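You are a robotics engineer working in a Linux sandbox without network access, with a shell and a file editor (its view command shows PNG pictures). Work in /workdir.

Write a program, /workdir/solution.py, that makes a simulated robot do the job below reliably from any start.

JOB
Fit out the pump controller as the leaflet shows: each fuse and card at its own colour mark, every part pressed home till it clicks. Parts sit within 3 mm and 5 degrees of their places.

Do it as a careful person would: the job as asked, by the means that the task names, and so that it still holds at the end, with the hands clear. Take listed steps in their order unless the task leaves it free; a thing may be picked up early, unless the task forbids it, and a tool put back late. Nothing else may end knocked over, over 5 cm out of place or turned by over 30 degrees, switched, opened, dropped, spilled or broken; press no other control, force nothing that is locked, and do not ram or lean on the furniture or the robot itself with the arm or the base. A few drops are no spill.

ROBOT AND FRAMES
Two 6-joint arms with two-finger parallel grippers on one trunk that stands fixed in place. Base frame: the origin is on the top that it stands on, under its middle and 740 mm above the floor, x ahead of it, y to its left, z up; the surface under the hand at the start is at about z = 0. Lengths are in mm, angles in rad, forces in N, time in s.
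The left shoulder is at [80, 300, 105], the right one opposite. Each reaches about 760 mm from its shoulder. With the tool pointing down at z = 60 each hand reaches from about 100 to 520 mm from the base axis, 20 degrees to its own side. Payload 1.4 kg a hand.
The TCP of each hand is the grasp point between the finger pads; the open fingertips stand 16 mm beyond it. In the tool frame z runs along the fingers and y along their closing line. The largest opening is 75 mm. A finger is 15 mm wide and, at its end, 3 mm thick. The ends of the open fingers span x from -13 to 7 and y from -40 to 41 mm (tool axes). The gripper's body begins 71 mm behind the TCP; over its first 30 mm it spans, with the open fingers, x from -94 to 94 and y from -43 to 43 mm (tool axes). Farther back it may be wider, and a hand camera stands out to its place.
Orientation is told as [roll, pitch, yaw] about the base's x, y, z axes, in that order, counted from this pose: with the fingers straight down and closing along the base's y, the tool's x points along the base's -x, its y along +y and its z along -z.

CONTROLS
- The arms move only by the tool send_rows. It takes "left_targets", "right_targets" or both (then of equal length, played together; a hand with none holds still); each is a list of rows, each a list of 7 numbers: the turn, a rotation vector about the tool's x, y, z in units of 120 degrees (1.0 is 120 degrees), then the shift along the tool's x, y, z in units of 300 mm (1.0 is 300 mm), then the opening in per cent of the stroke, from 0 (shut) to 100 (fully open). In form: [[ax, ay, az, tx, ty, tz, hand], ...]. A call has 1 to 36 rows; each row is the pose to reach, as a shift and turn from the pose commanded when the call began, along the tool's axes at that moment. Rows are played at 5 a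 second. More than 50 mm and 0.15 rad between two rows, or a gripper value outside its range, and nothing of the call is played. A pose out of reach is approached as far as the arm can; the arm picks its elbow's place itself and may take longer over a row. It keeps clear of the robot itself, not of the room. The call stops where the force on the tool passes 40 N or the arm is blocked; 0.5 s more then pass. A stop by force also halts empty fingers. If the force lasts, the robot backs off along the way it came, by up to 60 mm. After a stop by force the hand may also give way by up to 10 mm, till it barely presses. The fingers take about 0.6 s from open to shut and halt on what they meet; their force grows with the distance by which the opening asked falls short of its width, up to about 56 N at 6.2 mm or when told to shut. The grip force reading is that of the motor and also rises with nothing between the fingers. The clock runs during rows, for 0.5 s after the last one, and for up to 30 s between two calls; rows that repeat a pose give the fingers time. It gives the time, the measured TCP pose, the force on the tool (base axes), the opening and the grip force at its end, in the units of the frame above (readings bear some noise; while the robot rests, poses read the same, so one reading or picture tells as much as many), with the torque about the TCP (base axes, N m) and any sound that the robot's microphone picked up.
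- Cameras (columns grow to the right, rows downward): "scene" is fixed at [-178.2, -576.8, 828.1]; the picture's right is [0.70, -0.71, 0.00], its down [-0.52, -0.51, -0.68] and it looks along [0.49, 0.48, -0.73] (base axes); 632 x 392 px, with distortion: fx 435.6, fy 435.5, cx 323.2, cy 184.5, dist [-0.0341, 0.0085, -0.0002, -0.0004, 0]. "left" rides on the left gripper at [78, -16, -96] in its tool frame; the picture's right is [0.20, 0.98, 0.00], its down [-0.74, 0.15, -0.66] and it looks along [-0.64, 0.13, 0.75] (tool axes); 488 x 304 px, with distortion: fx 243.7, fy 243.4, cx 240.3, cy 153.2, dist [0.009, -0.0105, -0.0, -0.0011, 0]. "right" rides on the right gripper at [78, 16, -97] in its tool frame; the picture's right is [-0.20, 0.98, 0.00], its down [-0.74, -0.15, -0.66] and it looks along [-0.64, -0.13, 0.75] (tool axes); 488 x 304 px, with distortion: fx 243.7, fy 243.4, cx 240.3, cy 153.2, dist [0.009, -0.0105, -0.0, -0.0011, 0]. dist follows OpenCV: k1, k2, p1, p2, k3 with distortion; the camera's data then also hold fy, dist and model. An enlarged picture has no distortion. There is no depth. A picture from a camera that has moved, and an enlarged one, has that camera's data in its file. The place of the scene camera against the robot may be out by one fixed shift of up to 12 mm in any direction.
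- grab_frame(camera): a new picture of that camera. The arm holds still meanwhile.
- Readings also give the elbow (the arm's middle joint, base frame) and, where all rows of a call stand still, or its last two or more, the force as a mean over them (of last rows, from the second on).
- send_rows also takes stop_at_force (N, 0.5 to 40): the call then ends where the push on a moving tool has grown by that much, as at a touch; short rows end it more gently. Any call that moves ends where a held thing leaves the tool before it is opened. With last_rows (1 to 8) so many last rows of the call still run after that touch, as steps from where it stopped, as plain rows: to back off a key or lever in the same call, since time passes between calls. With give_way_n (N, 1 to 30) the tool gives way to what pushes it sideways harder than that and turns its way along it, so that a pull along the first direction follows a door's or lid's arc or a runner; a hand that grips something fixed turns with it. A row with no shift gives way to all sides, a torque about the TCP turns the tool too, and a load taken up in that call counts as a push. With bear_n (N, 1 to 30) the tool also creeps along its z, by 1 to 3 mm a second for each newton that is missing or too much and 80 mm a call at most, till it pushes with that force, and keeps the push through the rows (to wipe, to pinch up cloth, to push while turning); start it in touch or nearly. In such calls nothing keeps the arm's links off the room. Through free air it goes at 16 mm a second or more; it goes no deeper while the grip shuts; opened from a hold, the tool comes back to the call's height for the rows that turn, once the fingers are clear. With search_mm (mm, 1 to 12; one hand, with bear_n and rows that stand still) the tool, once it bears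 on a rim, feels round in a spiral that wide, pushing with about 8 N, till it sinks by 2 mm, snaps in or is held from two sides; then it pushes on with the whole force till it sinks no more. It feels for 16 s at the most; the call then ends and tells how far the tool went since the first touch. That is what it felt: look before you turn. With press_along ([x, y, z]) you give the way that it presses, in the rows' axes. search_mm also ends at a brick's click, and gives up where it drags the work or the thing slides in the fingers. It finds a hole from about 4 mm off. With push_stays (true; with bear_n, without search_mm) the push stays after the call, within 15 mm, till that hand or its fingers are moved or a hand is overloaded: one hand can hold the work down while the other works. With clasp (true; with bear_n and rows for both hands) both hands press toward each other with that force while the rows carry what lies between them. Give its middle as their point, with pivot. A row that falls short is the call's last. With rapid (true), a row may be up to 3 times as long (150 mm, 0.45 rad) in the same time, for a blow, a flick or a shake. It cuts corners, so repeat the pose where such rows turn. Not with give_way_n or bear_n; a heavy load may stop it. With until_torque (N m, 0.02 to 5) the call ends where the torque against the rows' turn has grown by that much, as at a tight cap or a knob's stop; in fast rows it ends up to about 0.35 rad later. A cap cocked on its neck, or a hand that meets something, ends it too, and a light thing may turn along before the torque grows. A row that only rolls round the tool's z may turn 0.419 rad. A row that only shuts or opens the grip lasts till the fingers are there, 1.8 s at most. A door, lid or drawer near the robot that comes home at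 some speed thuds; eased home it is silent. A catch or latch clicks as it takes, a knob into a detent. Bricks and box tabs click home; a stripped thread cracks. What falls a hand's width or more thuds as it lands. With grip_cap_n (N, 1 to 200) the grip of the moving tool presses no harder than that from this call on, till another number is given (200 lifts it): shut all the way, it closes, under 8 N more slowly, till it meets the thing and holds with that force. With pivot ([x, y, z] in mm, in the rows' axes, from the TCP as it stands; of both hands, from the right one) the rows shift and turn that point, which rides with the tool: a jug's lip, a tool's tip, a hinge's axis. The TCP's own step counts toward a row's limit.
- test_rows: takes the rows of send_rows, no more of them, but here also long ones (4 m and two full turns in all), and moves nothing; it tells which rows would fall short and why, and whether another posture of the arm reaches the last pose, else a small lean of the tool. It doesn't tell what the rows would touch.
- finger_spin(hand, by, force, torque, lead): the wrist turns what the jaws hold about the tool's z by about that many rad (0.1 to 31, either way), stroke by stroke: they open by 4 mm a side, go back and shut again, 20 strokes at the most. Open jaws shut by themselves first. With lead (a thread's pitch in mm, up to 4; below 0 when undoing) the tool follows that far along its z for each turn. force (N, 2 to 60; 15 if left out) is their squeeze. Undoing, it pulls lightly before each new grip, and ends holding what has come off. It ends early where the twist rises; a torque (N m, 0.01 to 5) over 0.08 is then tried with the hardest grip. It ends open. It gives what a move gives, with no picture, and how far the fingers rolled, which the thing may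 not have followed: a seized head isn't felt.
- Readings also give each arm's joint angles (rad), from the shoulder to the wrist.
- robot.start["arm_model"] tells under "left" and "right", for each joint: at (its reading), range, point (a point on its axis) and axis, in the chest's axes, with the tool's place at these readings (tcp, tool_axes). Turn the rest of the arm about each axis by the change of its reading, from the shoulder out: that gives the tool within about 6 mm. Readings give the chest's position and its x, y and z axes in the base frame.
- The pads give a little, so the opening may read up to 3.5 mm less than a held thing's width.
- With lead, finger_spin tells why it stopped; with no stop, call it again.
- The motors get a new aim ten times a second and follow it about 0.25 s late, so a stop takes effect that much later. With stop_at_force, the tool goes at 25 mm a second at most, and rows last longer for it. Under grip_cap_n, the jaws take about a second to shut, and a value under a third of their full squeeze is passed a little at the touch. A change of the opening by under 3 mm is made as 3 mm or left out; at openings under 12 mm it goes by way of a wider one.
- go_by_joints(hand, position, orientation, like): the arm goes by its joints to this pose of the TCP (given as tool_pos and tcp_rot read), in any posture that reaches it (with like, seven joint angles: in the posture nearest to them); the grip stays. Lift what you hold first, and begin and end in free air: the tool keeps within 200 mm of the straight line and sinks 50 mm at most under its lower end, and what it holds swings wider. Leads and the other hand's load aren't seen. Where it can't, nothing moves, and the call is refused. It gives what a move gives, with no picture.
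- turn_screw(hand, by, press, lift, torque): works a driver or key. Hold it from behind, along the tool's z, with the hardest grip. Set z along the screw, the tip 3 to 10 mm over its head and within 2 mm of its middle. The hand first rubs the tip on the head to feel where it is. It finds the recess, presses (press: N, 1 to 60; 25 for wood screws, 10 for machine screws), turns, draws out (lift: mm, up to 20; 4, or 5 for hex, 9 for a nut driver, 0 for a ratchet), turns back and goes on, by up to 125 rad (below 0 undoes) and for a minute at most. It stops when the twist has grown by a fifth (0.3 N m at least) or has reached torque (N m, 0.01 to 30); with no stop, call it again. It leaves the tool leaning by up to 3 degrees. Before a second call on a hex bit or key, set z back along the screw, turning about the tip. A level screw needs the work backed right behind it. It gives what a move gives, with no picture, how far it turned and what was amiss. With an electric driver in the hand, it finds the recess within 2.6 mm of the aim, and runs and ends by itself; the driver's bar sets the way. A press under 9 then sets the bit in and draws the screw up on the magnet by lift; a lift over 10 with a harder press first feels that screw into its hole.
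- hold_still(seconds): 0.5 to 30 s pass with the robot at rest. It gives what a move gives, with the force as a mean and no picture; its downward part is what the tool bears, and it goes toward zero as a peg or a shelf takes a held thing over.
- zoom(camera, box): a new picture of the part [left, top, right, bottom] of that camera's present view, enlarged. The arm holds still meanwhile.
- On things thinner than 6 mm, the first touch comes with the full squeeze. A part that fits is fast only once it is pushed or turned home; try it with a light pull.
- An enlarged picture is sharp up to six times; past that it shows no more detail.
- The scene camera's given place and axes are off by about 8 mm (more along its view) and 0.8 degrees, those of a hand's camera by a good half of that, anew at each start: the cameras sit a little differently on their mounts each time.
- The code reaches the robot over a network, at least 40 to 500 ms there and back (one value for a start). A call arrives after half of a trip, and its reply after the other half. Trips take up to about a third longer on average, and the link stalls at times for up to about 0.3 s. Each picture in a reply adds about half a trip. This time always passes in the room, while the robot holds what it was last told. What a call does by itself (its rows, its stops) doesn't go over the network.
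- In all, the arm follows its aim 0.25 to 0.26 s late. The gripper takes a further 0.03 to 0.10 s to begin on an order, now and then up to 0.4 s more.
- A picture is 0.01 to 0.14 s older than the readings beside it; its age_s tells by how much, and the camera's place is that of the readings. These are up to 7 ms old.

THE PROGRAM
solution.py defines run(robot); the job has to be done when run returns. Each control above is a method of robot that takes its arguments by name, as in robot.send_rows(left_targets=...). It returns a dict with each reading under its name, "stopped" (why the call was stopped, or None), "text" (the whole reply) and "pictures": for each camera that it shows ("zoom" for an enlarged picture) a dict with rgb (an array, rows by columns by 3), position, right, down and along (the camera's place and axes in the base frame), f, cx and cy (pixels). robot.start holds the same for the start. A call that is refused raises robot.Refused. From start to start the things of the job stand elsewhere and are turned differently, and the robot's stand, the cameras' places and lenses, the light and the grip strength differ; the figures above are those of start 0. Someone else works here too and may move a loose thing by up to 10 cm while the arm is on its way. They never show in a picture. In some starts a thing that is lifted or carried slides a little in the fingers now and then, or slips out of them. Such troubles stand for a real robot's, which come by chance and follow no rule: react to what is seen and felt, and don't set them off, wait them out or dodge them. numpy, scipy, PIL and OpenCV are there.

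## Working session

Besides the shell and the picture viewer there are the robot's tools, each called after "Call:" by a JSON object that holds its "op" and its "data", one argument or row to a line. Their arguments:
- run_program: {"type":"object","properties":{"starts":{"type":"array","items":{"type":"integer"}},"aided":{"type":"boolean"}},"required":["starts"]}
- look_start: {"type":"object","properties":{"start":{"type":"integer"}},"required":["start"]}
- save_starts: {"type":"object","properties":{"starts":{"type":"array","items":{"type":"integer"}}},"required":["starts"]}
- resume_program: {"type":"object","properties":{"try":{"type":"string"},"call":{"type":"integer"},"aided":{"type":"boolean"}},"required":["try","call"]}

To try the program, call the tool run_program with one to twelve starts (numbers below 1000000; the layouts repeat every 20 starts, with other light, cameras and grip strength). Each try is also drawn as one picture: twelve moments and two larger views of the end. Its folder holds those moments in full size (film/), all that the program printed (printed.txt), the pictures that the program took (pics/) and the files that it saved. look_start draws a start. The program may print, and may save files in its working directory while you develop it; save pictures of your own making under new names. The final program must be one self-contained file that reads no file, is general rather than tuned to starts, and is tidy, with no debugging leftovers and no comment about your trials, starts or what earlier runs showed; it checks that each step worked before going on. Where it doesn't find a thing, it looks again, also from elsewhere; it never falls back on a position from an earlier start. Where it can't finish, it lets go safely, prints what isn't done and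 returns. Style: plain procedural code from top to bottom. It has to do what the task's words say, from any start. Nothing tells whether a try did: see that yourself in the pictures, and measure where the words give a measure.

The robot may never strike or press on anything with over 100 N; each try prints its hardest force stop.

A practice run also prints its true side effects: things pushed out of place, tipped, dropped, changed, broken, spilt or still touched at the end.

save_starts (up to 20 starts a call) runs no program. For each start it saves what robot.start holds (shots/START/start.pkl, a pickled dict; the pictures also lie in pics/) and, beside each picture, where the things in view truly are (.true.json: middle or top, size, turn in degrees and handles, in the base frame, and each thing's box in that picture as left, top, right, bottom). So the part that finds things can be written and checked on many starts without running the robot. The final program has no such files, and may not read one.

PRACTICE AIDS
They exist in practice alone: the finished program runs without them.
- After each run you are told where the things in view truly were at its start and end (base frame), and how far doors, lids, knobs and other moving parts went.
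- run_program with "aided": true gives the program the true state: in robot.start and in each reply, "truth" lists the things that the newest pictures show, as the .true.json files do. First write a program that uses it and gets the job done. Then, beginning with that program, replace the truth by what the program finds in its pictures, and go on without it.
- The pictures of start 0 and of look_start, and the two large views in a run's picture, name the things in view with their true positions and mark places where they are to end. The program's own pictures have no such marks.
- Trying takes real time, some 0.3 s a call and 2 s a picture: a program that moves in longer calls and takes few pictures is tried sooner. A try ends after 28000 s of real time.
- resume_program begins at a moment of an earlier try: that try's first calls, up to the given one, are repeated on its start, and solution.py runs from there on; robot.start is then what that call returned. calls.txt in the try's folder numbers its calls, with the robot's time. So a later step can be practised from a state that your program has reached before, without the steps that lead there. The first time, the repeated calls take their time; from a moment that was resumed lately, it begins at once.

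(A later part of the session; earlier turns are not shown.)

```bash
cd /workdir && cmp solution.py dev/final_b.py && cmp solution.py runs/032_start200/solution.py && echo same && wc -l solution.py && ls runs | tail -15 && df -h /workdir | tail -1 && nproc && uptime
```

```text
same
2617 solution.py
030_start132
030_start134
030_start139
031_start0
032_start200
032_start201
032_start202
032_start203
032_start204
032_start205
032_start206
032_start207
032_start208
032_start209
033_start203
/dev/vda        252G   13G   69G  16% /
2
 22:25:15 up 17:33,  0 users,  load average: 0.00, 0.00, 0.00
```

Call:
{"op": "run_program", "data": {
  "starts": [210,211,212,213,214,215,216,217,218,219],
  "aided": false
}}

```text
start 210: the program ran to its end; ended at 2270 s after 1201 calls; force stops 0; side effects: none; picture: runs/034_start210/film.png
truly, at the start (base frame, mm): converter module middle [470.0, 377.0, 18.0], turned 155.0 degrees; processor module middle [530.0, 303.0, 17.0], turned 7.0 degrees; finned cooler middle [144.0, 361.0, 11.0], turned 111.0 degrees; red blade fuse middle [228.0, -332.0, 11.0], turned 57.0 degrees; yellow blade fuse middle [353.0, -195.0, 11.0], turned -134.0 degrees; blue blade fuse middle [371.0, -440.0, 3.0], turned -140.0 degrees; green blade fuse middle [304.0, -316.0, 11.0], turned -74.0 degrees; terminal plug middle [286.0, -208.0, 15.0], turned 158.0 degrees; terminal plug middle [279.0, -437.0, 7.0], turned 2.0 degrees; terminal plug middle [183.0, -362.0, 7.0], turned -67.0 degrees; cube relay middle [466.0, -77.0, 21.0], turned 102.0 degrees; cube relay middle [395.0, -248.0, 29.0], turned -90.0 degrees; cube relay middle [507.0, -272.0, 21.0], turned 175.0 degrees; cube relay middle [459.0, -273.0, 21.0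], turned -112.0 degrees; red output card middle [312.0, 231.0, 18.0], turned -69.0 degrees; white sensor card middle [191.0, 202.0, 9.0], turned 30.0 degrees
truly, at the end (base frame, mm): converter module middle [384.0, 30.0, 34.0], turned -90.0 degrees; wireless module middle [280.0, 32.0, 32.0], turned -90.0 degrees; processor module middle [280.0, 98.0, 33.0], turned -90.0 degrees; finned cooler middle [280.0, 96.0, 46.0], turned -90.0 degrees; red blade fuse middle [332.0, -14.0, 33.0], turned 90.0 degrees; yellow blade fuse middle [332.0, -50.0, 33.0], turned 90.0 degrees; blue blade fuse middle [332.0, -86.0, 33.0], turned -90.0 degrees; green blade fuse middle [332.0, -122.0, 33.0], turned 90.0 degrees; terminal plug middle [278.0, -14.0, 35.0], turned -90.0 degrees; terminal plug middle [278.0, -86.0, 35.0], turned -90.0 degrees; terminal plug middle [278.0, -50.0, 35.0], turned -90.0 degrees; terminal plug middle [278.0, -122.0, 35.0], turned -90.0 degrees; cube relay middle [384.0, -50.0, 42.0], turned -90.0 degrees; cube relay middle [384.0, -14.0, 42.0], turned -90.0 degrees; cube relay middle [384.0, -122.0, 42.0], turned -90.0 degrees; cube relay middle [384.0, -86.0, 42.0], turned -89.0 degrees
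All parts are fitted.

start 211: the program ran to its end; ended at 2907 s after 1622 calls; force stops 0; side effects: none; picture: runs/034_start211/film.png
truly, at the start (base frame, mm): converter module middle [363.0, 309.0, 13.0], turned -168.0 degrees; wireless module middle [293.0, 273.0, 16.0], turned -133.0 degrees; processor module middle [423.0, 291.0, 16.0], turned 91.0 degrees; finned cooler middle [235.0, 287.0, 14.0], turned 127.0 degrees; red blade fuse middle [302.0, -438.0, 11.0], turned 0.0 degrees; yellow blade fuse middle [338.0, -319.0, 11.0], turned 174.0 degrees; blue blade fuse middle [360.0, -526.0, 3.0], turned 160.0 degrees; green blade fuse middle [248.0, -372.0, 11.0], turned -95.0 degrees; terminal plug middle [303.0, -280.0, 15.0], turned 53.0 degrees; terminal plug middle [289.0, -522.0, 7.0], turned -118.0 degrees; terminal plug middle [177.0, -441.0, 7.0], turned -128.0 degrees; terminal plug middle [234.0, -502.0, 7.0], turned 162.0 degrees; cube relay middle [488.0, -272.0, 21.0], turned -144.0 degrees; cube relay middle [434.0, -330.0, 21.0], turned -149.0 degrees; cube relay middle [496.0, -371.0, 21.0], turned 140.0 degrees; cube relay middle [395.0, -458.0, 29.0], turned -90.0 degrees
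truly, at the end (base frame, mm): converter module middle [384.0, -70.0, 34.0], turned -90.0 degrees; wireless module middle [280.0, -68.0, 32.0], turned -90.0 degrees; processor module middle [280.0, -2.0, 33.0], turned -90.0 degrees; finned cooler middle [280.0, -4.0, 46.0], turned 90.0 degrees; red blade fuse middle [332.0, -114.0, 33.0], turned 90.0 degrees; yellow blade fuse middle [332.0, -150.0, 33.0], turned -90.0 degrees; blue blade fuse middle [332.0, -186.0, 33.0], turned -90.0 degrees; green blade fuse middle [332.0, -222.0, 33.0], turned -90.0 degrees; terminal plug middle [278.0, -114.0, 35.0], turned -90.0 degrees; terminal plug middle [278.0, -222.0, 35.0], turned -90.0 degrees; terminal plug middle [278.0, -150.0, 35.0], turned -90.0 degrees; terminal plug middle [278.0, -186.0, 35.0], turned -90.0 degrees; cube relay middle [384.0, -222.0, 43.0], turned -90.0 degrees; cube relay middle [384.0, -186.0, 42.0], turned -90.0 degrees; cube relay middle [384.0, -150.0, 42.0], turned -89.0 degrees; cube relay middle [384.0, -114.0, 42.0], turned -90.0 degrees
All parts are fitted.

start 212: the program ran to its end; ended at 2809 s after 1437 calls; force stops 2, the hardest at 42 N; side effects: none; picture: runs/034_start212/film.png
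truly, at the start (base frame, mm): converter module middle [492.0, 325.0, 18.0], turned -167.0 degrees; wireless module middle [304.0, 332.0, 16.0], turned -129.0 degrees; processor module middle [367.0, 327.0, 18.0], turned 96.0 degrees; finned cooler middle [203.0, 354.0, 11.0], turned -151.0 degrees; red blade fuse middle [349.0, -336.0, 11.0], turned -96.0 degrees; yellow blade fuse middle [325.0, -242.0, 20.0], turned -90.0 degrees; blue blade fuse middle [259.0, -459.0, 3.0], turned 86.0 degrees; green blade fuse middle [347.0, -287.0, 11.0], turned -52.0 degrees; terminal plug middle [193.0, -161.0, 8.0], turned 49.0 degrees; terminal plug middle [187.0, -384.0, 7.0], turned -175.0 degrees; terminal plug middle [381.0, -463.0, 7.0], turned -10.0 degrees; terminal plug middle [338.0, -493.0, 7.0], turned -21.0 degrees; cube relay middle [456.0, -244.0, 21.0], turned 125.0 degrees; cube relay middle [436.0, -313.0, 21.0], turned 112.0 degrees; cube relay middle [503.0, -313.0, 21.0], turned 170.0 degrees; red output card middle [308.0, 151.0, 22.0], turned 174.0 degrees
truly, at the end (base frame, mm): converter module middle [384.0, -21.0, 34.0], turned -90.0 degrees; processor module middle [280.0, 47.0, 33.0], turned -90.0 degrees; finned cooler middle [280.0, 45.0, 46.0], turned -90.0 degrees; blue blade fuse middle [332.0, -137.0, 33.0], turned -90.0 degrees; green blade fuse middle [332.0, -173.0, 33.0], turned -90.0 degrees; terminal plug middle [278.0, -173.0, 35.0], turned -89.0 degrees; terminal plug middle [278.0, -101.0, 35.0], turned -90.0 degrees; terminal plug middle [278.0, -137.0, 35.0], turned -90.0 degrees; cube relay middle [384.0, -137.0, 42.0], turned -90.0 degrees; cube relay middle [384.0, -173.0, 42.0], turned -89.0 degrees; red output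 card middle [396.0, 47.0, 46.0], turned -90.0 degrees; white sensor card middle [365.0, 47.0, 46.0], turned -90.0 degrees; yellow input card middle [334.0, 47.0, 46.0], turned -90.0 degrees; controller backplane middle [330.0, -51.0, 21.0], turned -90.0 degrees; controller kit board middle [375.0, -51.0, 11.0], turned -90.0 degrees; blue test plug middle [302.0, 737.0, 6.0], turned 90.0 degrees
All parts are fitted.

start 213: the program ran to its end; ended at 1871 s after 1051 calls; force stops 0; side effects: none; picture: runs/034_start213/film.png
truly, at the start (base frame, mm): converter module middle [477.0, 364.0, 18.0], turned -92.0 degrees; processor module middle [449.0, 287.0, 17.0], turned 104.0 degrees; red blade fuse middle [337.0, -286.0, 11.0], turned 146.0 degrees; yellow blade fuse middle [358.0, -157.0, 11.0], turned 148.0 degrees; blue blade fuse middle [364.0, -439.0, 3.0], turned 138.0 degrees; green blade fuse middle [226.0, -201.0, 11.0], turned -43.0 degrees; terminal plug middle [169.0, -93.0, 7.0], turned -58.0 degrees; terminal plug middle [301.0, -232.0, 15.0], turned -111.0 degrees; terminal plug middle [257.0, -365.0, 7.0], turned 135.0 degrees; terminal plug middle [193.0, -247.0, 7.0], turned 135.0 degrees; cube relay middle [503.0, -93.0, 21.0], turned -153.0 degrees; cube relay middle [478.0, -173.0, 21.0], turned 125.0 degrees; cube relay middle [427.0, -171.0, 21.0], turned 138.0 degrees; cube relay middle [503.0, -223.0, 21.0], turned 153.0 degrees; red output card middle [331.0, 272.0, 32.0], turned -90.0 degrees; white sensor card middle [192.0, 160.0, 9.0], turned 124.0 degrees
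truly, at the end (base frame, mm): converter module middle [384.0, 80.0, 34.0], turned -90.0 degrees; wireless module middle [280.0, 82.0, 32.0], turned -90.0 degrees; processor module middle [280.0, 148.0, 33.0], turned -90.0 degrees; finned cooler middle [280.0, 146.0, 46.0], turned -90.0 degrees; red blade fuse middle [332.0, 36.0, 33.0], turned 90.0 degrees; yellow blade fuse middle [332.0, 0.0, 33.0], turned -90.0 degrees; blue blade fuse middle [332.0, -36.0, 33.0], turned -90.0 degrees; green blade fuse middle [332.0, -72.0, 33.0], turned 90.0 degrees; terminal plug middle [278.0, -36.0, 35.0], turned -90.0 degrees; terminal plug middle [278.0, 36.0, 35.0], turned -90.0 degrees; terminal plug middle [278.0, -72.0, 35.0], turned -90.0 degrees; terminal plug middle [278.0, 0.0, 35.0], turned -90.0 degrees; cube relay middle [384.0, 36.0, 42.0], turned -90.0 degrees; cube relay middle [384.0, -36.0, 42.0], turned -90.0 degrees; cube relay middle [384.0, 0.0, 42.0], turned -90.0 degrees; cube relay middle [384.0, -72.0, 42.0], turned -89.0 degrees
All parts are fitted.

start 214: the program ran to its end; ended at 2640 s after 1538 calls; force stops 1, the hardest at 41 N; side effects: none; picture: runs/034_start214/film.png
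truly, at the start (base frame, mm): converter module middle [495.0, 45.0, 18.0], turned 28.0 degrees; wireless module middle [228.0, 53.0, 16.0], turned -146.0 degrees; processor module middle [481.0, -18.0, 17.0], turned 15.0 degrees; finned cooler middle [112.0, 91.0, 11.0], turned -48.0 degrees; yellow blade fuse middle [325.0, -442.0, 20.0], turned -90.0 degrees; blue blade fuse middle [336.0, -644.0, 6.0], turned 171.0 degrees; green blade fuse middle [343.0, -487.0, 11.0], turned -6.0 degrees; terminal plug middle [238.0, -436.0, 15.0], turned -16.0 degrees; terminal plug middle [228.0, -680.0, 7.0], turned -121.0 degrees; terminal plug middle [196.0, -495.0, 8.0], turned 133.0 degrees; terminal plug middle [194.0, -643.0, 7.0], turned 156.0 degrees; cube relay middle [515.0, -233.0, 21.0], turned 167.0 degrees; cube relay middle [475.0, -491.0, 21.0], turned 142.0 degrees; cube relay middle [395.0, -554.0, 29.0], turned -90.0 degrees; cube relay middle [449.0, -542.0, 21.0], turned 127.0 degrees; red output card middle [301.0, -3.0, 12.0], turned -87.0 degrees
truly, at the end (base frame, mm): converter module middle [384.0, -220.0, 34.0], turned -89.0 degrees; wireless module middle [280.0, -218.0, 32.0], turned -90.0 degrees; processor module middle [280.0, -152.0, 33.0], turned -90.0 degrees; finned cooler middle [280.0, -154.0, 46.0], turned -90.0 degrees; red blade fuse middle [332.0, -264.0, 34.0], turned -90.0 degrees; yellow blade fuse middle [332.0, -300.0, 33.0], turned -90.0 degrees; blue blade fuse middle [332.0, -336.0, 33.0], turned 90.0 degrees; green blade fuse middle [332.0, -372.0, 33.0], turned 90.0 degrees; terminal plug middle [278.0, -264.0, 35.0], turned -90.0 degrees; terminal plug middle [278.0, -300.0, 35.0], turned -90.0 degrees; terminal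 plug middle [278.0, -372.0, 35.0], turned -90.0 degrees; terminal plug middle [278.0, -336.0, 35.0], turned -90.0 degrees; cube relay middle [384.0, -300.0, 42.0], turned -90.0 degrees; cube relay middle [384.0, -336.0, 42.0], turned -89.0 degrees; cube relay middle [384.0, -264.0, 42.0], turned -90.0 degrees; cube relay middle [384.0, -372.0, 42.0], turned -90.0 degrees
All parts are fitted.

start 215: the program ran to its end; ended at 2306 s after 1205 calls; force stops 0; side effects: none; picture: runs/034_start215/film.png
truly, at the start (base frame, mm): converter module middle [515.0, 289.0, 18.0], turned 14.0 degrees; wireless module middle [179.0, 300.0, 8.0], turned -95.0 degrees; processor module middle [524.0, 214.0, 17.0], turned 20.0 degrees; finned cooler middle [249.0, 319.0, 19.0], turned 90.0 degrees; red blade fuse middle [299.0, -347.0, 11.0], turned 114.0 degrees; yellow blade fuse middle [356.0, -230.0, 11.0], turned 14.0 degrees; blue blade fuse middle [297.0, -506.0, 3.0], turned -55.0 degrees; green blade fuse middle [352.0, -275.0, 11.0], turned 99.0 degrees; terminal plug middle [202.0, -231.0, 9.0], turned 90.0 degrees; terminal plug middle [401.0, -443.0, 12.0], turned -96.0 degrees; terminal plug middle [291.0, -428.0, 15.0], turned -75.0 degrees; terminal plug middle [337.0, -386.0, 17.0], turned 130.0 degrees; cube relay middle [482.0, -166.0, 21.0], turned -119.0 degrees; cube relay middle [427.0, -289.0, 21.0], turned 133.0 degrees; cube relay middle [499.0, -276.0, 21.0], turned 98.0 degrees; cube relay middle [458.0, -341.0, 21.0], turned -133.0 degrees
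truly, at the end (base frame, mm): converter module middle [384.0, -20.0, 34.0], turned -90.0 degrees; wireless module middle [280.0, -18.0, 32.0], turned -90.0 degrees; processor module middle [280.0, 48.0, 33.0], turned -90.0 degrees; finned cooler middle [280.0, 46.0, 46.0], turned 90.0 degrees; red blade fuse middle [332.0, -64.0, 33.0], turned 90.0 degrees; yellow blade fuse middle [332.0, -100.0, 33.0], turned -90.0 degrees; blue blade fuse middle [332.0, -136.0, 33.0], turned 90.0 degrees; green blade fuse middle [332.0, -172.0, 33.0], turned -90.0 degrees; terminal plug middle [278.0, -172.0, 35.0], turned -90.0 degrees; terminal plug middle [278.0, -136.0, 35.0], turned -90.0 degrees; terminal plug middle [278.0, -100.0, 35.0], turned -90.0 degrees; terminal plug middle [278.0, -64.0, 35.0], turned -90.0 degrees; cube relay middle [384.0, -64.0, 42.0], turned -89.0 degrees; cube relay middle [384.0, -100.0, 42.0], turned -90.0 degrees; cube relay middle [384.0, -172.0, 42.0], turned -89.0 degrees; cube relay middle [384.0, -136.0, 42.0], turned -90.0 degrees
All parts are fitted.

start 216: the program ran to its end; ended at 1968 s after 1164 calls; force stops 0; side effects: none; picture: runs/034_start216/film.png
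truly, at the start (base frame, mm): converter module middle [493.0, 308.0, 18.0], turned 59.0 degrees; wireless module middle [279.0, 333.0, 11.0], turned -98.0 degrees; processor module middle [480.0, 193.0, 17.0], turned -39.0 degrees; finned cooler middle [206.0, 345.0, 9.0], turned -120.0 degrees; red blade fuse middle [235.0, -385.0, 11.0], turned 73.0 degrees; blue blade fuse middle [308.0, -495.0, 3.0], turned 177.0 degrees; green blade fuse middle [226.0, -300.0, 11.0], turned 83.0 degrees; terminal plug middle [160.0, -191.0, 7.0], turned -120.0 degrees; terminal plug middle [232.0, -347.0, 15.0], turned -87.0 degrees; terminal plug middle [260.0, -445.0, 8.0], turned -33.0 degrees; terminal plug middle [184.0, -436.0, 7.0], turned 173.0 degrees; cube relay middle [503.0, -157.0, 21.0], turned -149.0 degrees; cube relay middle [404.0, -325.0, 29.0], turned 48.0 degrees; cube relay middle [476.0, -310.0, 21.0], turned -102.0 degrees; cube relay middle [395.0, -408.0, 29.0], turned -90.0 degrees; red output card middle [295.0, 148.0, 12.0], turned 86.0 degrees
truly, at the end (base frame, mm): converter module middle [384.0, -20.0, 35.0], turned -90.0 degrees; wireless module middle [280.0, -18.0, 32.0], turned -90.0 degrees; processor module middle [280.0, 48.0, 33.0], turned -90.0 degrees; finned cooler middle [280.0, 46.0, 46.0], turned 90.0 degrees; red blade fuse middle [332.0, -64.0, 33.0], turned -90.0 degrees; yellow blade fuse middle [332.0, -100.0, 33.0], turned 90.0 degrees; terminal plug middle [278.0, -64.0, 35.0], turned -90.0 degrees; terminal plug middle [278.0, -100.0, 35.0], turned -91.0 degrees; cube relay middle [384.0, -172.0, 42.0], turned -89.0 degrees; cube relay middle [384.0, -64.0, 42.0], turned -90.0 degrees; cube relay middle [384.0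, -136.0, 42.0], turned -90.0 degrees; cube relay middle [384.0, -100.0, 42.0], turned -89.0 degrees; red output card middle [396.0, 48.0, 46.0], turned -90.0 degrees; white sensor card middle [365.0, 48.0, 46.0], turned -90.0 degrees; yellow input card middle [334.0, 48.0, 46.0], turned -90.0 degrees; controller backplane middle [330.0, -50.0, 21.0], turned -90.0 degrees
All parts are fitted.

start 217: the program ran to its end; ended at 2018 s after 1182 calls; force stops 0; side effects: none; picture: runs/034_start217/film.png
truly, at the start (base frame, mm): converter module middle [390.0, 359.0, 10.0], turned 38.0 degrees; wireless module middle [161.0, 262.0, 8.0], turned -171.0 degrees; processor module middle [535.0, 214.0, 17.0], turned 32.0 degrees; finned cooler middle [318.0, 327.0, 19.0], turned -148.0 degrees; red blade fuse middle [293.0, -327.0, 11.0], turned -152.0 degrees; yellow blade fuse middle [325.0, -242.0, 20.0], turned -90.0 degrees; blue blade fuse middle [294.0, -474.0, 3.0], turned -171.0 degrees; green blade fuse middle [325.0, -298.0, 20.0], turned -90.0 degrees; terminal plug middle [179.0, -235.0, 7.0], turned 23.0 degrees; terminal plug middle [158.0, -274.0, 7.0], turned 117.0 degrees; terminal plug middle [375.0, -454.0, 7.0], turned -59.0 degrees; cube relay middle [478.0, -253.0, 21.0], turned -139.0 degrees; cube relay middle [395.0, -298.0, 29.0], turned -90.0 degrees; cube relay middle [510.0, -299.0, 21.0], turned -177.0 degrees; cube relay middle [447.0, -329.0, 21.0], turned -145.0 degrees; red output card middle [281.0, 155.0, 19.0], turned 11.0 degrees
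truly, at the end (base frame, mm): converter module middle [384.0, -20.0, 34.0], turned -90.0 degrees; wireless module middle [280.0, -18.0, 32.0], turned -90.0 degrees; processor module middle [280.0, 48.0, 33.0], turned -90.0 degrees; finned cooler middle [280.0, 46.0, 46.0], turned -90.0 degrees; red blade fuse middle [332.0, -64.0, 33.0], turned 90.0 degrees; yellow blade fuse middle [332.0, -100.0, 33.0], turned -90.0 degrees; blue blade fuse middle [332.0, -136.0, 33.0], turned -90.0 degrees; green blade fuse middle [332.0, -172.0, 33.0], turned -90.0 degrees; terminal plug middle [278.0, -136.0, 35.0], turned -90.0 degrees; terminal plug middle [278.0, -172.0, 35.0], turned -90.0 degrees; terminal plug middle [278.0, -64.0, 35.0], turned -90.0 degrees; terminal plug middle [278.0, -100.0, 35.0], turned -90.0 degrees; cube relay middle [384.0, -136.0, 42.0], turned -90.0 degrees; cube relay middle [384.0, -64.0, 42.0], turned -90.0 degrees; cube relay middle [384.0, -172.0, 42.0], turned -90.0 degrees; cube relay middle [384.0, -100.0, 42.0], turned -90.0 degrees
All parts are fitted.

start 218: the program ran to its end; ended at 2481 s after 1381 calls; force stops 0; side effects: none; picture: runs/034_start218/film.png
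truly, at the start (base frame, mm): converter module middle [411.0, 224.0, 18.0], turned 42.0 degrees; wireless module middle [179.0, 220.0, 8.0], turned -13.0 degrees; processor module middle [454.0, 105.0, 17.0], turned 150.0 degrees; finned cooler middle [278.0, 213.0, 19.0], turned -2.0 degrees; red blade fuse middle [288.0, -457.0, 11.0], turned -42.0 degrees; yellow blade fuse middle [325.0, -342.0, 20.0], turned -90.0 degrees; blue blade fuse middle [139.0, -564.0, 3.0], turned -46.0 degrees; green blade fuse middle [253.0, -376.0, 11.0], turned -70.0 degrees; terminal plug middle [207.0, -323.0, 14.0], turned -137.0 degrees; terminal plug middle [355.0, -401.0, 15.0], turned 7.0 degrees; terminal plug middle [305.0, -564.0, 7.0], turned -75.0 degrees; terminal plug middle [210.0, -395.0, 15.0], turned 52.0 degrees; cube relay middle [520.0, -313.0, 21.0], turned -134.0 degrees; cube relay middle [395.0, -398.0, 29.0], turned -90.0 degrees; cube relay middle [448.0, -420.0, 21.0], turned 172.0 degrees; cube relay middle [395.0, -508.0, 29.0], turned -90.0 degrees
truly, at the end (base frame, mm): converter module middle [384.0, -120.0, 34.0], turned -89.0 degrees; wireless module middle [280.0, -118.0, 32.0], turned -90.0 degrees; processor module middle [280.0, -52.0, 33.0], turned -90.0 degrees; finned cooler middle [280.0, -54.0, 46.0], turned 90.0 degrees; red blade fuse middle [332.0, -164.0, 33.0], turned 90.0 degrees; yellow blade fuse middle [332.0, -200.0, 34.0], turned -90.0 degrees; blue blade fuse middle [332.0, -236.0, 33.0], turned -90.0 degrees; green blade fuse middle [332.0, -272.0, 33.0], turned -90.0 degrees; terminal plug middle [278.0, -200.0, 35.0], turned -90.0 degrees; terminal plug middle [278.0, -164.0, 35.0], turned -90.0 degrees; terminal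 plug middle [278.0, -272.0, 35.0], turned -90.0 degrees; terminal plug middle [278.0, -236.0, 35.0], turned -90.0 degrees; cube relay middle [384.0, -272.0, 42.0], turned -90.0 degrees; cube relay middle [384.0, -200.0, 42.0], turned -91.0 degrees; cube relay middle [384.0, -236.0, 42.0], turned -90.0 degrees; cube relay middle [384.0, -164.0, 42.0], turned -90.0 degrees
All parts are fitted.

start 219: the program ran to its end; ended at 3109 s after 1660 calls; force stops 0; side effects: none; picture: runs/034_start219/film.png
truly, at the start (base frame, mm): converter module middle [423.0, 288.0, 19.0], turned 71.0 degrees; wireless module middle [199.0, 251.0, 9.0], turned -12.0 degrees; processor module middle [528.0, 315.0, 17.0], turned -75.0 degrees; finned cooler middle [264.0, 324.0, 19.0], turned -133.0 degrees; red blade fuse middle [232.0, -351.0, 11.0], turned -70.0 degrees; yellow blade fuse middle [344.0, -246.0, 11.0], turned -10.0 degrees; blue blade fuse middle [268.0, -385.0, 11.0], turned 82.0 degrees; green blade fuse middle [287.0, -281.0, 11.0], turned 126.0 degrees; terminal plug middle [172.0, -244.0, 7.0], turned 126.0 degrees; terminal plug middle [187.0, -411.0, 7.0], turned -148.0 degrees; terminal plug middle [251.0, -450.0, 7.0], turned 173.0 degrees; terminal plug middle [359.0, -490.0, 7.0], turned 75.0 degrees; cube relay middle [475.0, -153.0, 21.0], turned -173.0 degrees; cube relay middle [509.0, -325.0, 21.0], turned 127.0 degrees; cube relay middle [482.0, -269.0, 21.0], turned 116.0 degrees; cube relay middle [491.0, -413.0, 21.0], turned 117.0 degrees
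truly, at the end (base frame, mm): converter module middle [384.0, -20.0, 34.0], turned -90.0 degrees; processor module middle [280.0, 48.0, 33.0], turned -90.0 degrees; finned cooler middle [280.0, 46.0, 46.0], turned -90.0 degrees; red blade fuse middle [332.0, -64.0, 33.0], turned 90.0 degrees; yellow blade fuse middle [332.0, -100.0, 33.0], turned -90.0 degrees; blue blade fuse middle [332.0, -136.0, 33.0], turned 90.0 degrees; green blade fuse middle [332.0, -172.0, 33.0], turned 90.0 degrees; terminal plug middle [278.0, -136.0, 35.0], turned -90.0 degrees; terminal plug middle [278.0, -100.0, 35.0], turned -90.0 degrees; terminal plug middle [278.0, -64.0, 35.0], turned -90.0 degrees; terminal plug middle [278.0, -172.0, 35.0], turned -90.0 degrees; cube relay middle [384.0, -100.0, 42.0], turned -90.0 degrees; cube relay middle [384.0, -64.0, 42.0], turned -90.0 degrees; cube relay middle [384.0, -172.0, 42.0], turned -90.0 degrees; cube relay middle [384.0, -136.0, 42.0], turned -89.0 degrees; red output card middle [396.0, 48.0, 46.0], turned -90.0 degrees
All parts are fitted.
```

```bash
cd /workdir && cat dev/endsheet.py && echo ---- && cat dev/labels.py && ls runs/034_start212 runs/034_start212/film && ls runs/034_start212/pics | tail -12 && cat runs/034_start212/printed.txt | tail -5; tail -8 runs/034_start212/calls.txt
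```

```text
import sys,glob,cv2,json,numpy as np,os
ims=[]
for run in sorted(glob.glob('/workdir/runs/%s*'%sys.argv[1])):
    fs=sorted(glob.glob(run+'/pics/*_zoom.png'),key=lambda f:int(os.path.basename(f).split('_')[0]))
    def board(f):
        im=cv2.imread(f).astype(int); b,g,r=im[...,0],im[...,1],im[...,2]
        return ((b>r*1.7)&(b>g*1.2)&(b>40)).mean()
    wide=sorted(fs[-8:-1],key=lambda f:json.load(open(f[:-3]+'json'))['f']-600*board(f))[0]
    for f in (fs[-1],wide):
        im=cv2.resize(cv2.imread(f),(400,249),interpolation=cv2.INTER_AREA); im=np.uint8(255*(im/255)**0.8)
        cv2.putText(im,run[-3:]+' '+os.path.basename(f)[:-9],(3,15),0,.5,(255,0,255),2); ims.append(im)
while len(ims)%4: ims.append(ims[0]*0)
cv2.imwrite('/workdir/v/s.png',np.vstack([np.hstack(ims[i:i+4]) for i in range(0,len(ims),4)]))
----
import sys,glob,cv2,numpy as np
runs=sorted(glob.glob('/workdir/runs/%s*'%sys.argv[1])); ims=[]
for run in runs:
    im=cv2.imread(run+'/film.png')[600:,:640].copy(); cv2.putText(im,run[-3:],(3,20),0,.7,(255,0,255),2); ims.append(im)
for k,part in enumerate((ims[:6],ims[6:])):
    while len(part)%2: part.append(part[0]*0)
    if part: cv2.imwrite('/workdir/v/s%d.png'%(k+1),np.vstack([np.hstack(part[i:i+2]) for i in range(0,len(part),2)]))
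runs/034_start212:
calls.txt
film
film.png
pics
printed.txt
solution.py

runs/034_start212/film:
00_0s.png
01_62s.png
02_117s.png
03_279s.png
04_436s.png
05_672s.png
06_930s.png
07_1154s.png
08_1424s.png
09_1947s.png
10_2401s.png
11_2809s.png
990_zoom.json
990_zoom.png
991_zoom.json
991_zoom.png
993_zoom.json
993_zoom.png
995_zoom.json
995_zoom.png
997_zoom.json
997_zoom.png
998_zoom.json
998_zoom.png
All parts are fitted.
1430 2794.3 s send_rows
1431 2796.2 s send_rows
1432 2798.1 s send_rows
1433 2800.0 s send_rows
1434 2801.5 s send_rows
1435 2803.6 s send_rows
1436 2803.9 s zoom
1437 2808.8 s send_rows
```

View /workdir/runs/034_start212/film.png

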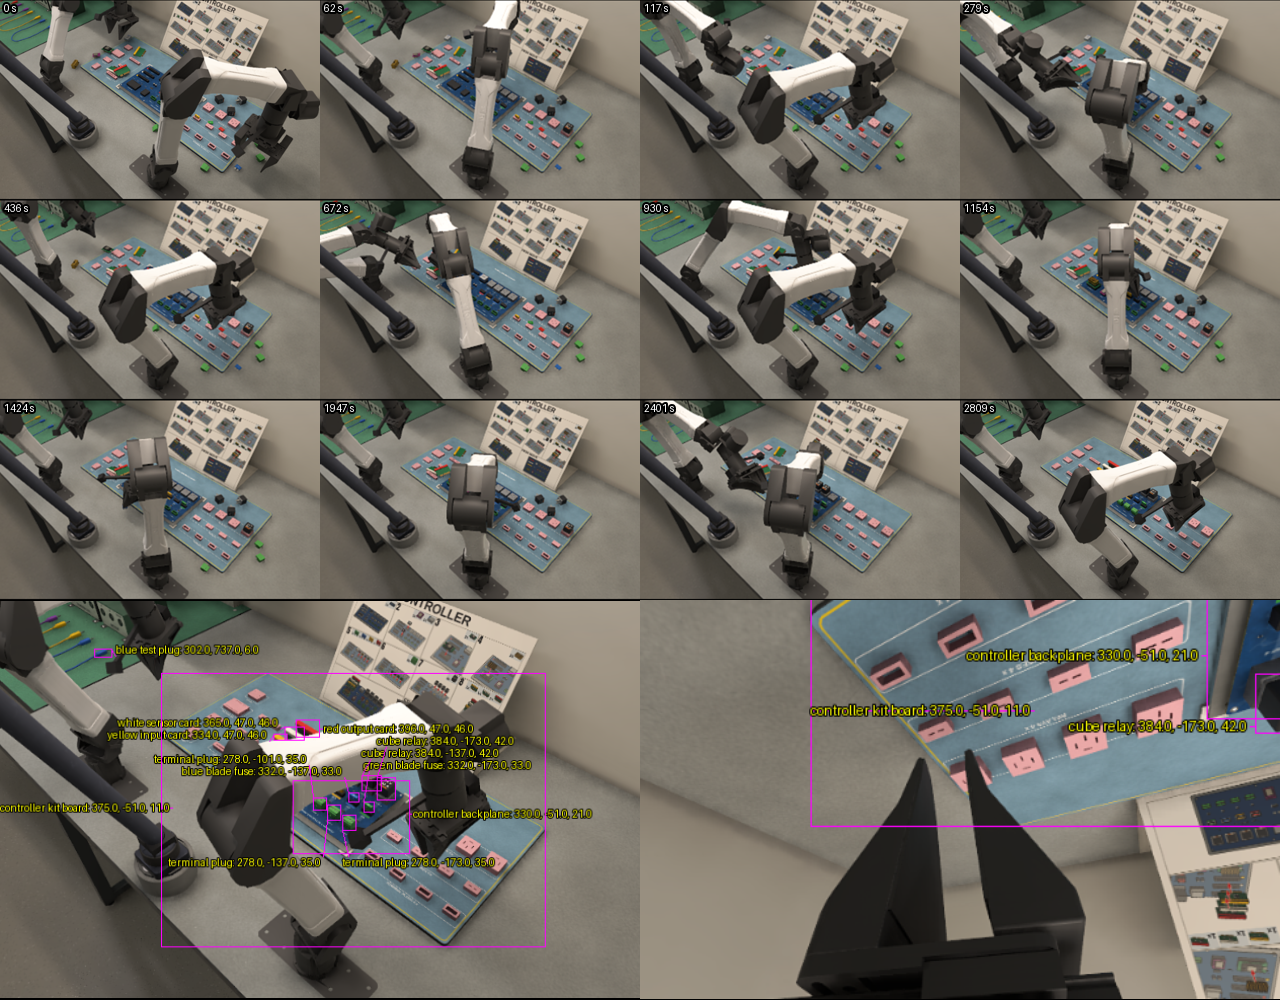

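```bash
cd /workdir && python dev/endsheet.py 034 && python dev/labels.py 034 && ls -la v/s.png v/s1.png v/s2.png
```

```text
-rw-r--r-- 1 agent agent 3055957 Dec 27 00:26 v/s.png
-rw-r--r-- 1 agent agent 2199302 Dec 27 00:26 v/s1.png
-rw-r--r-- 1 agent agent 1423227 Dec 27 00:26 v/s2.png
```

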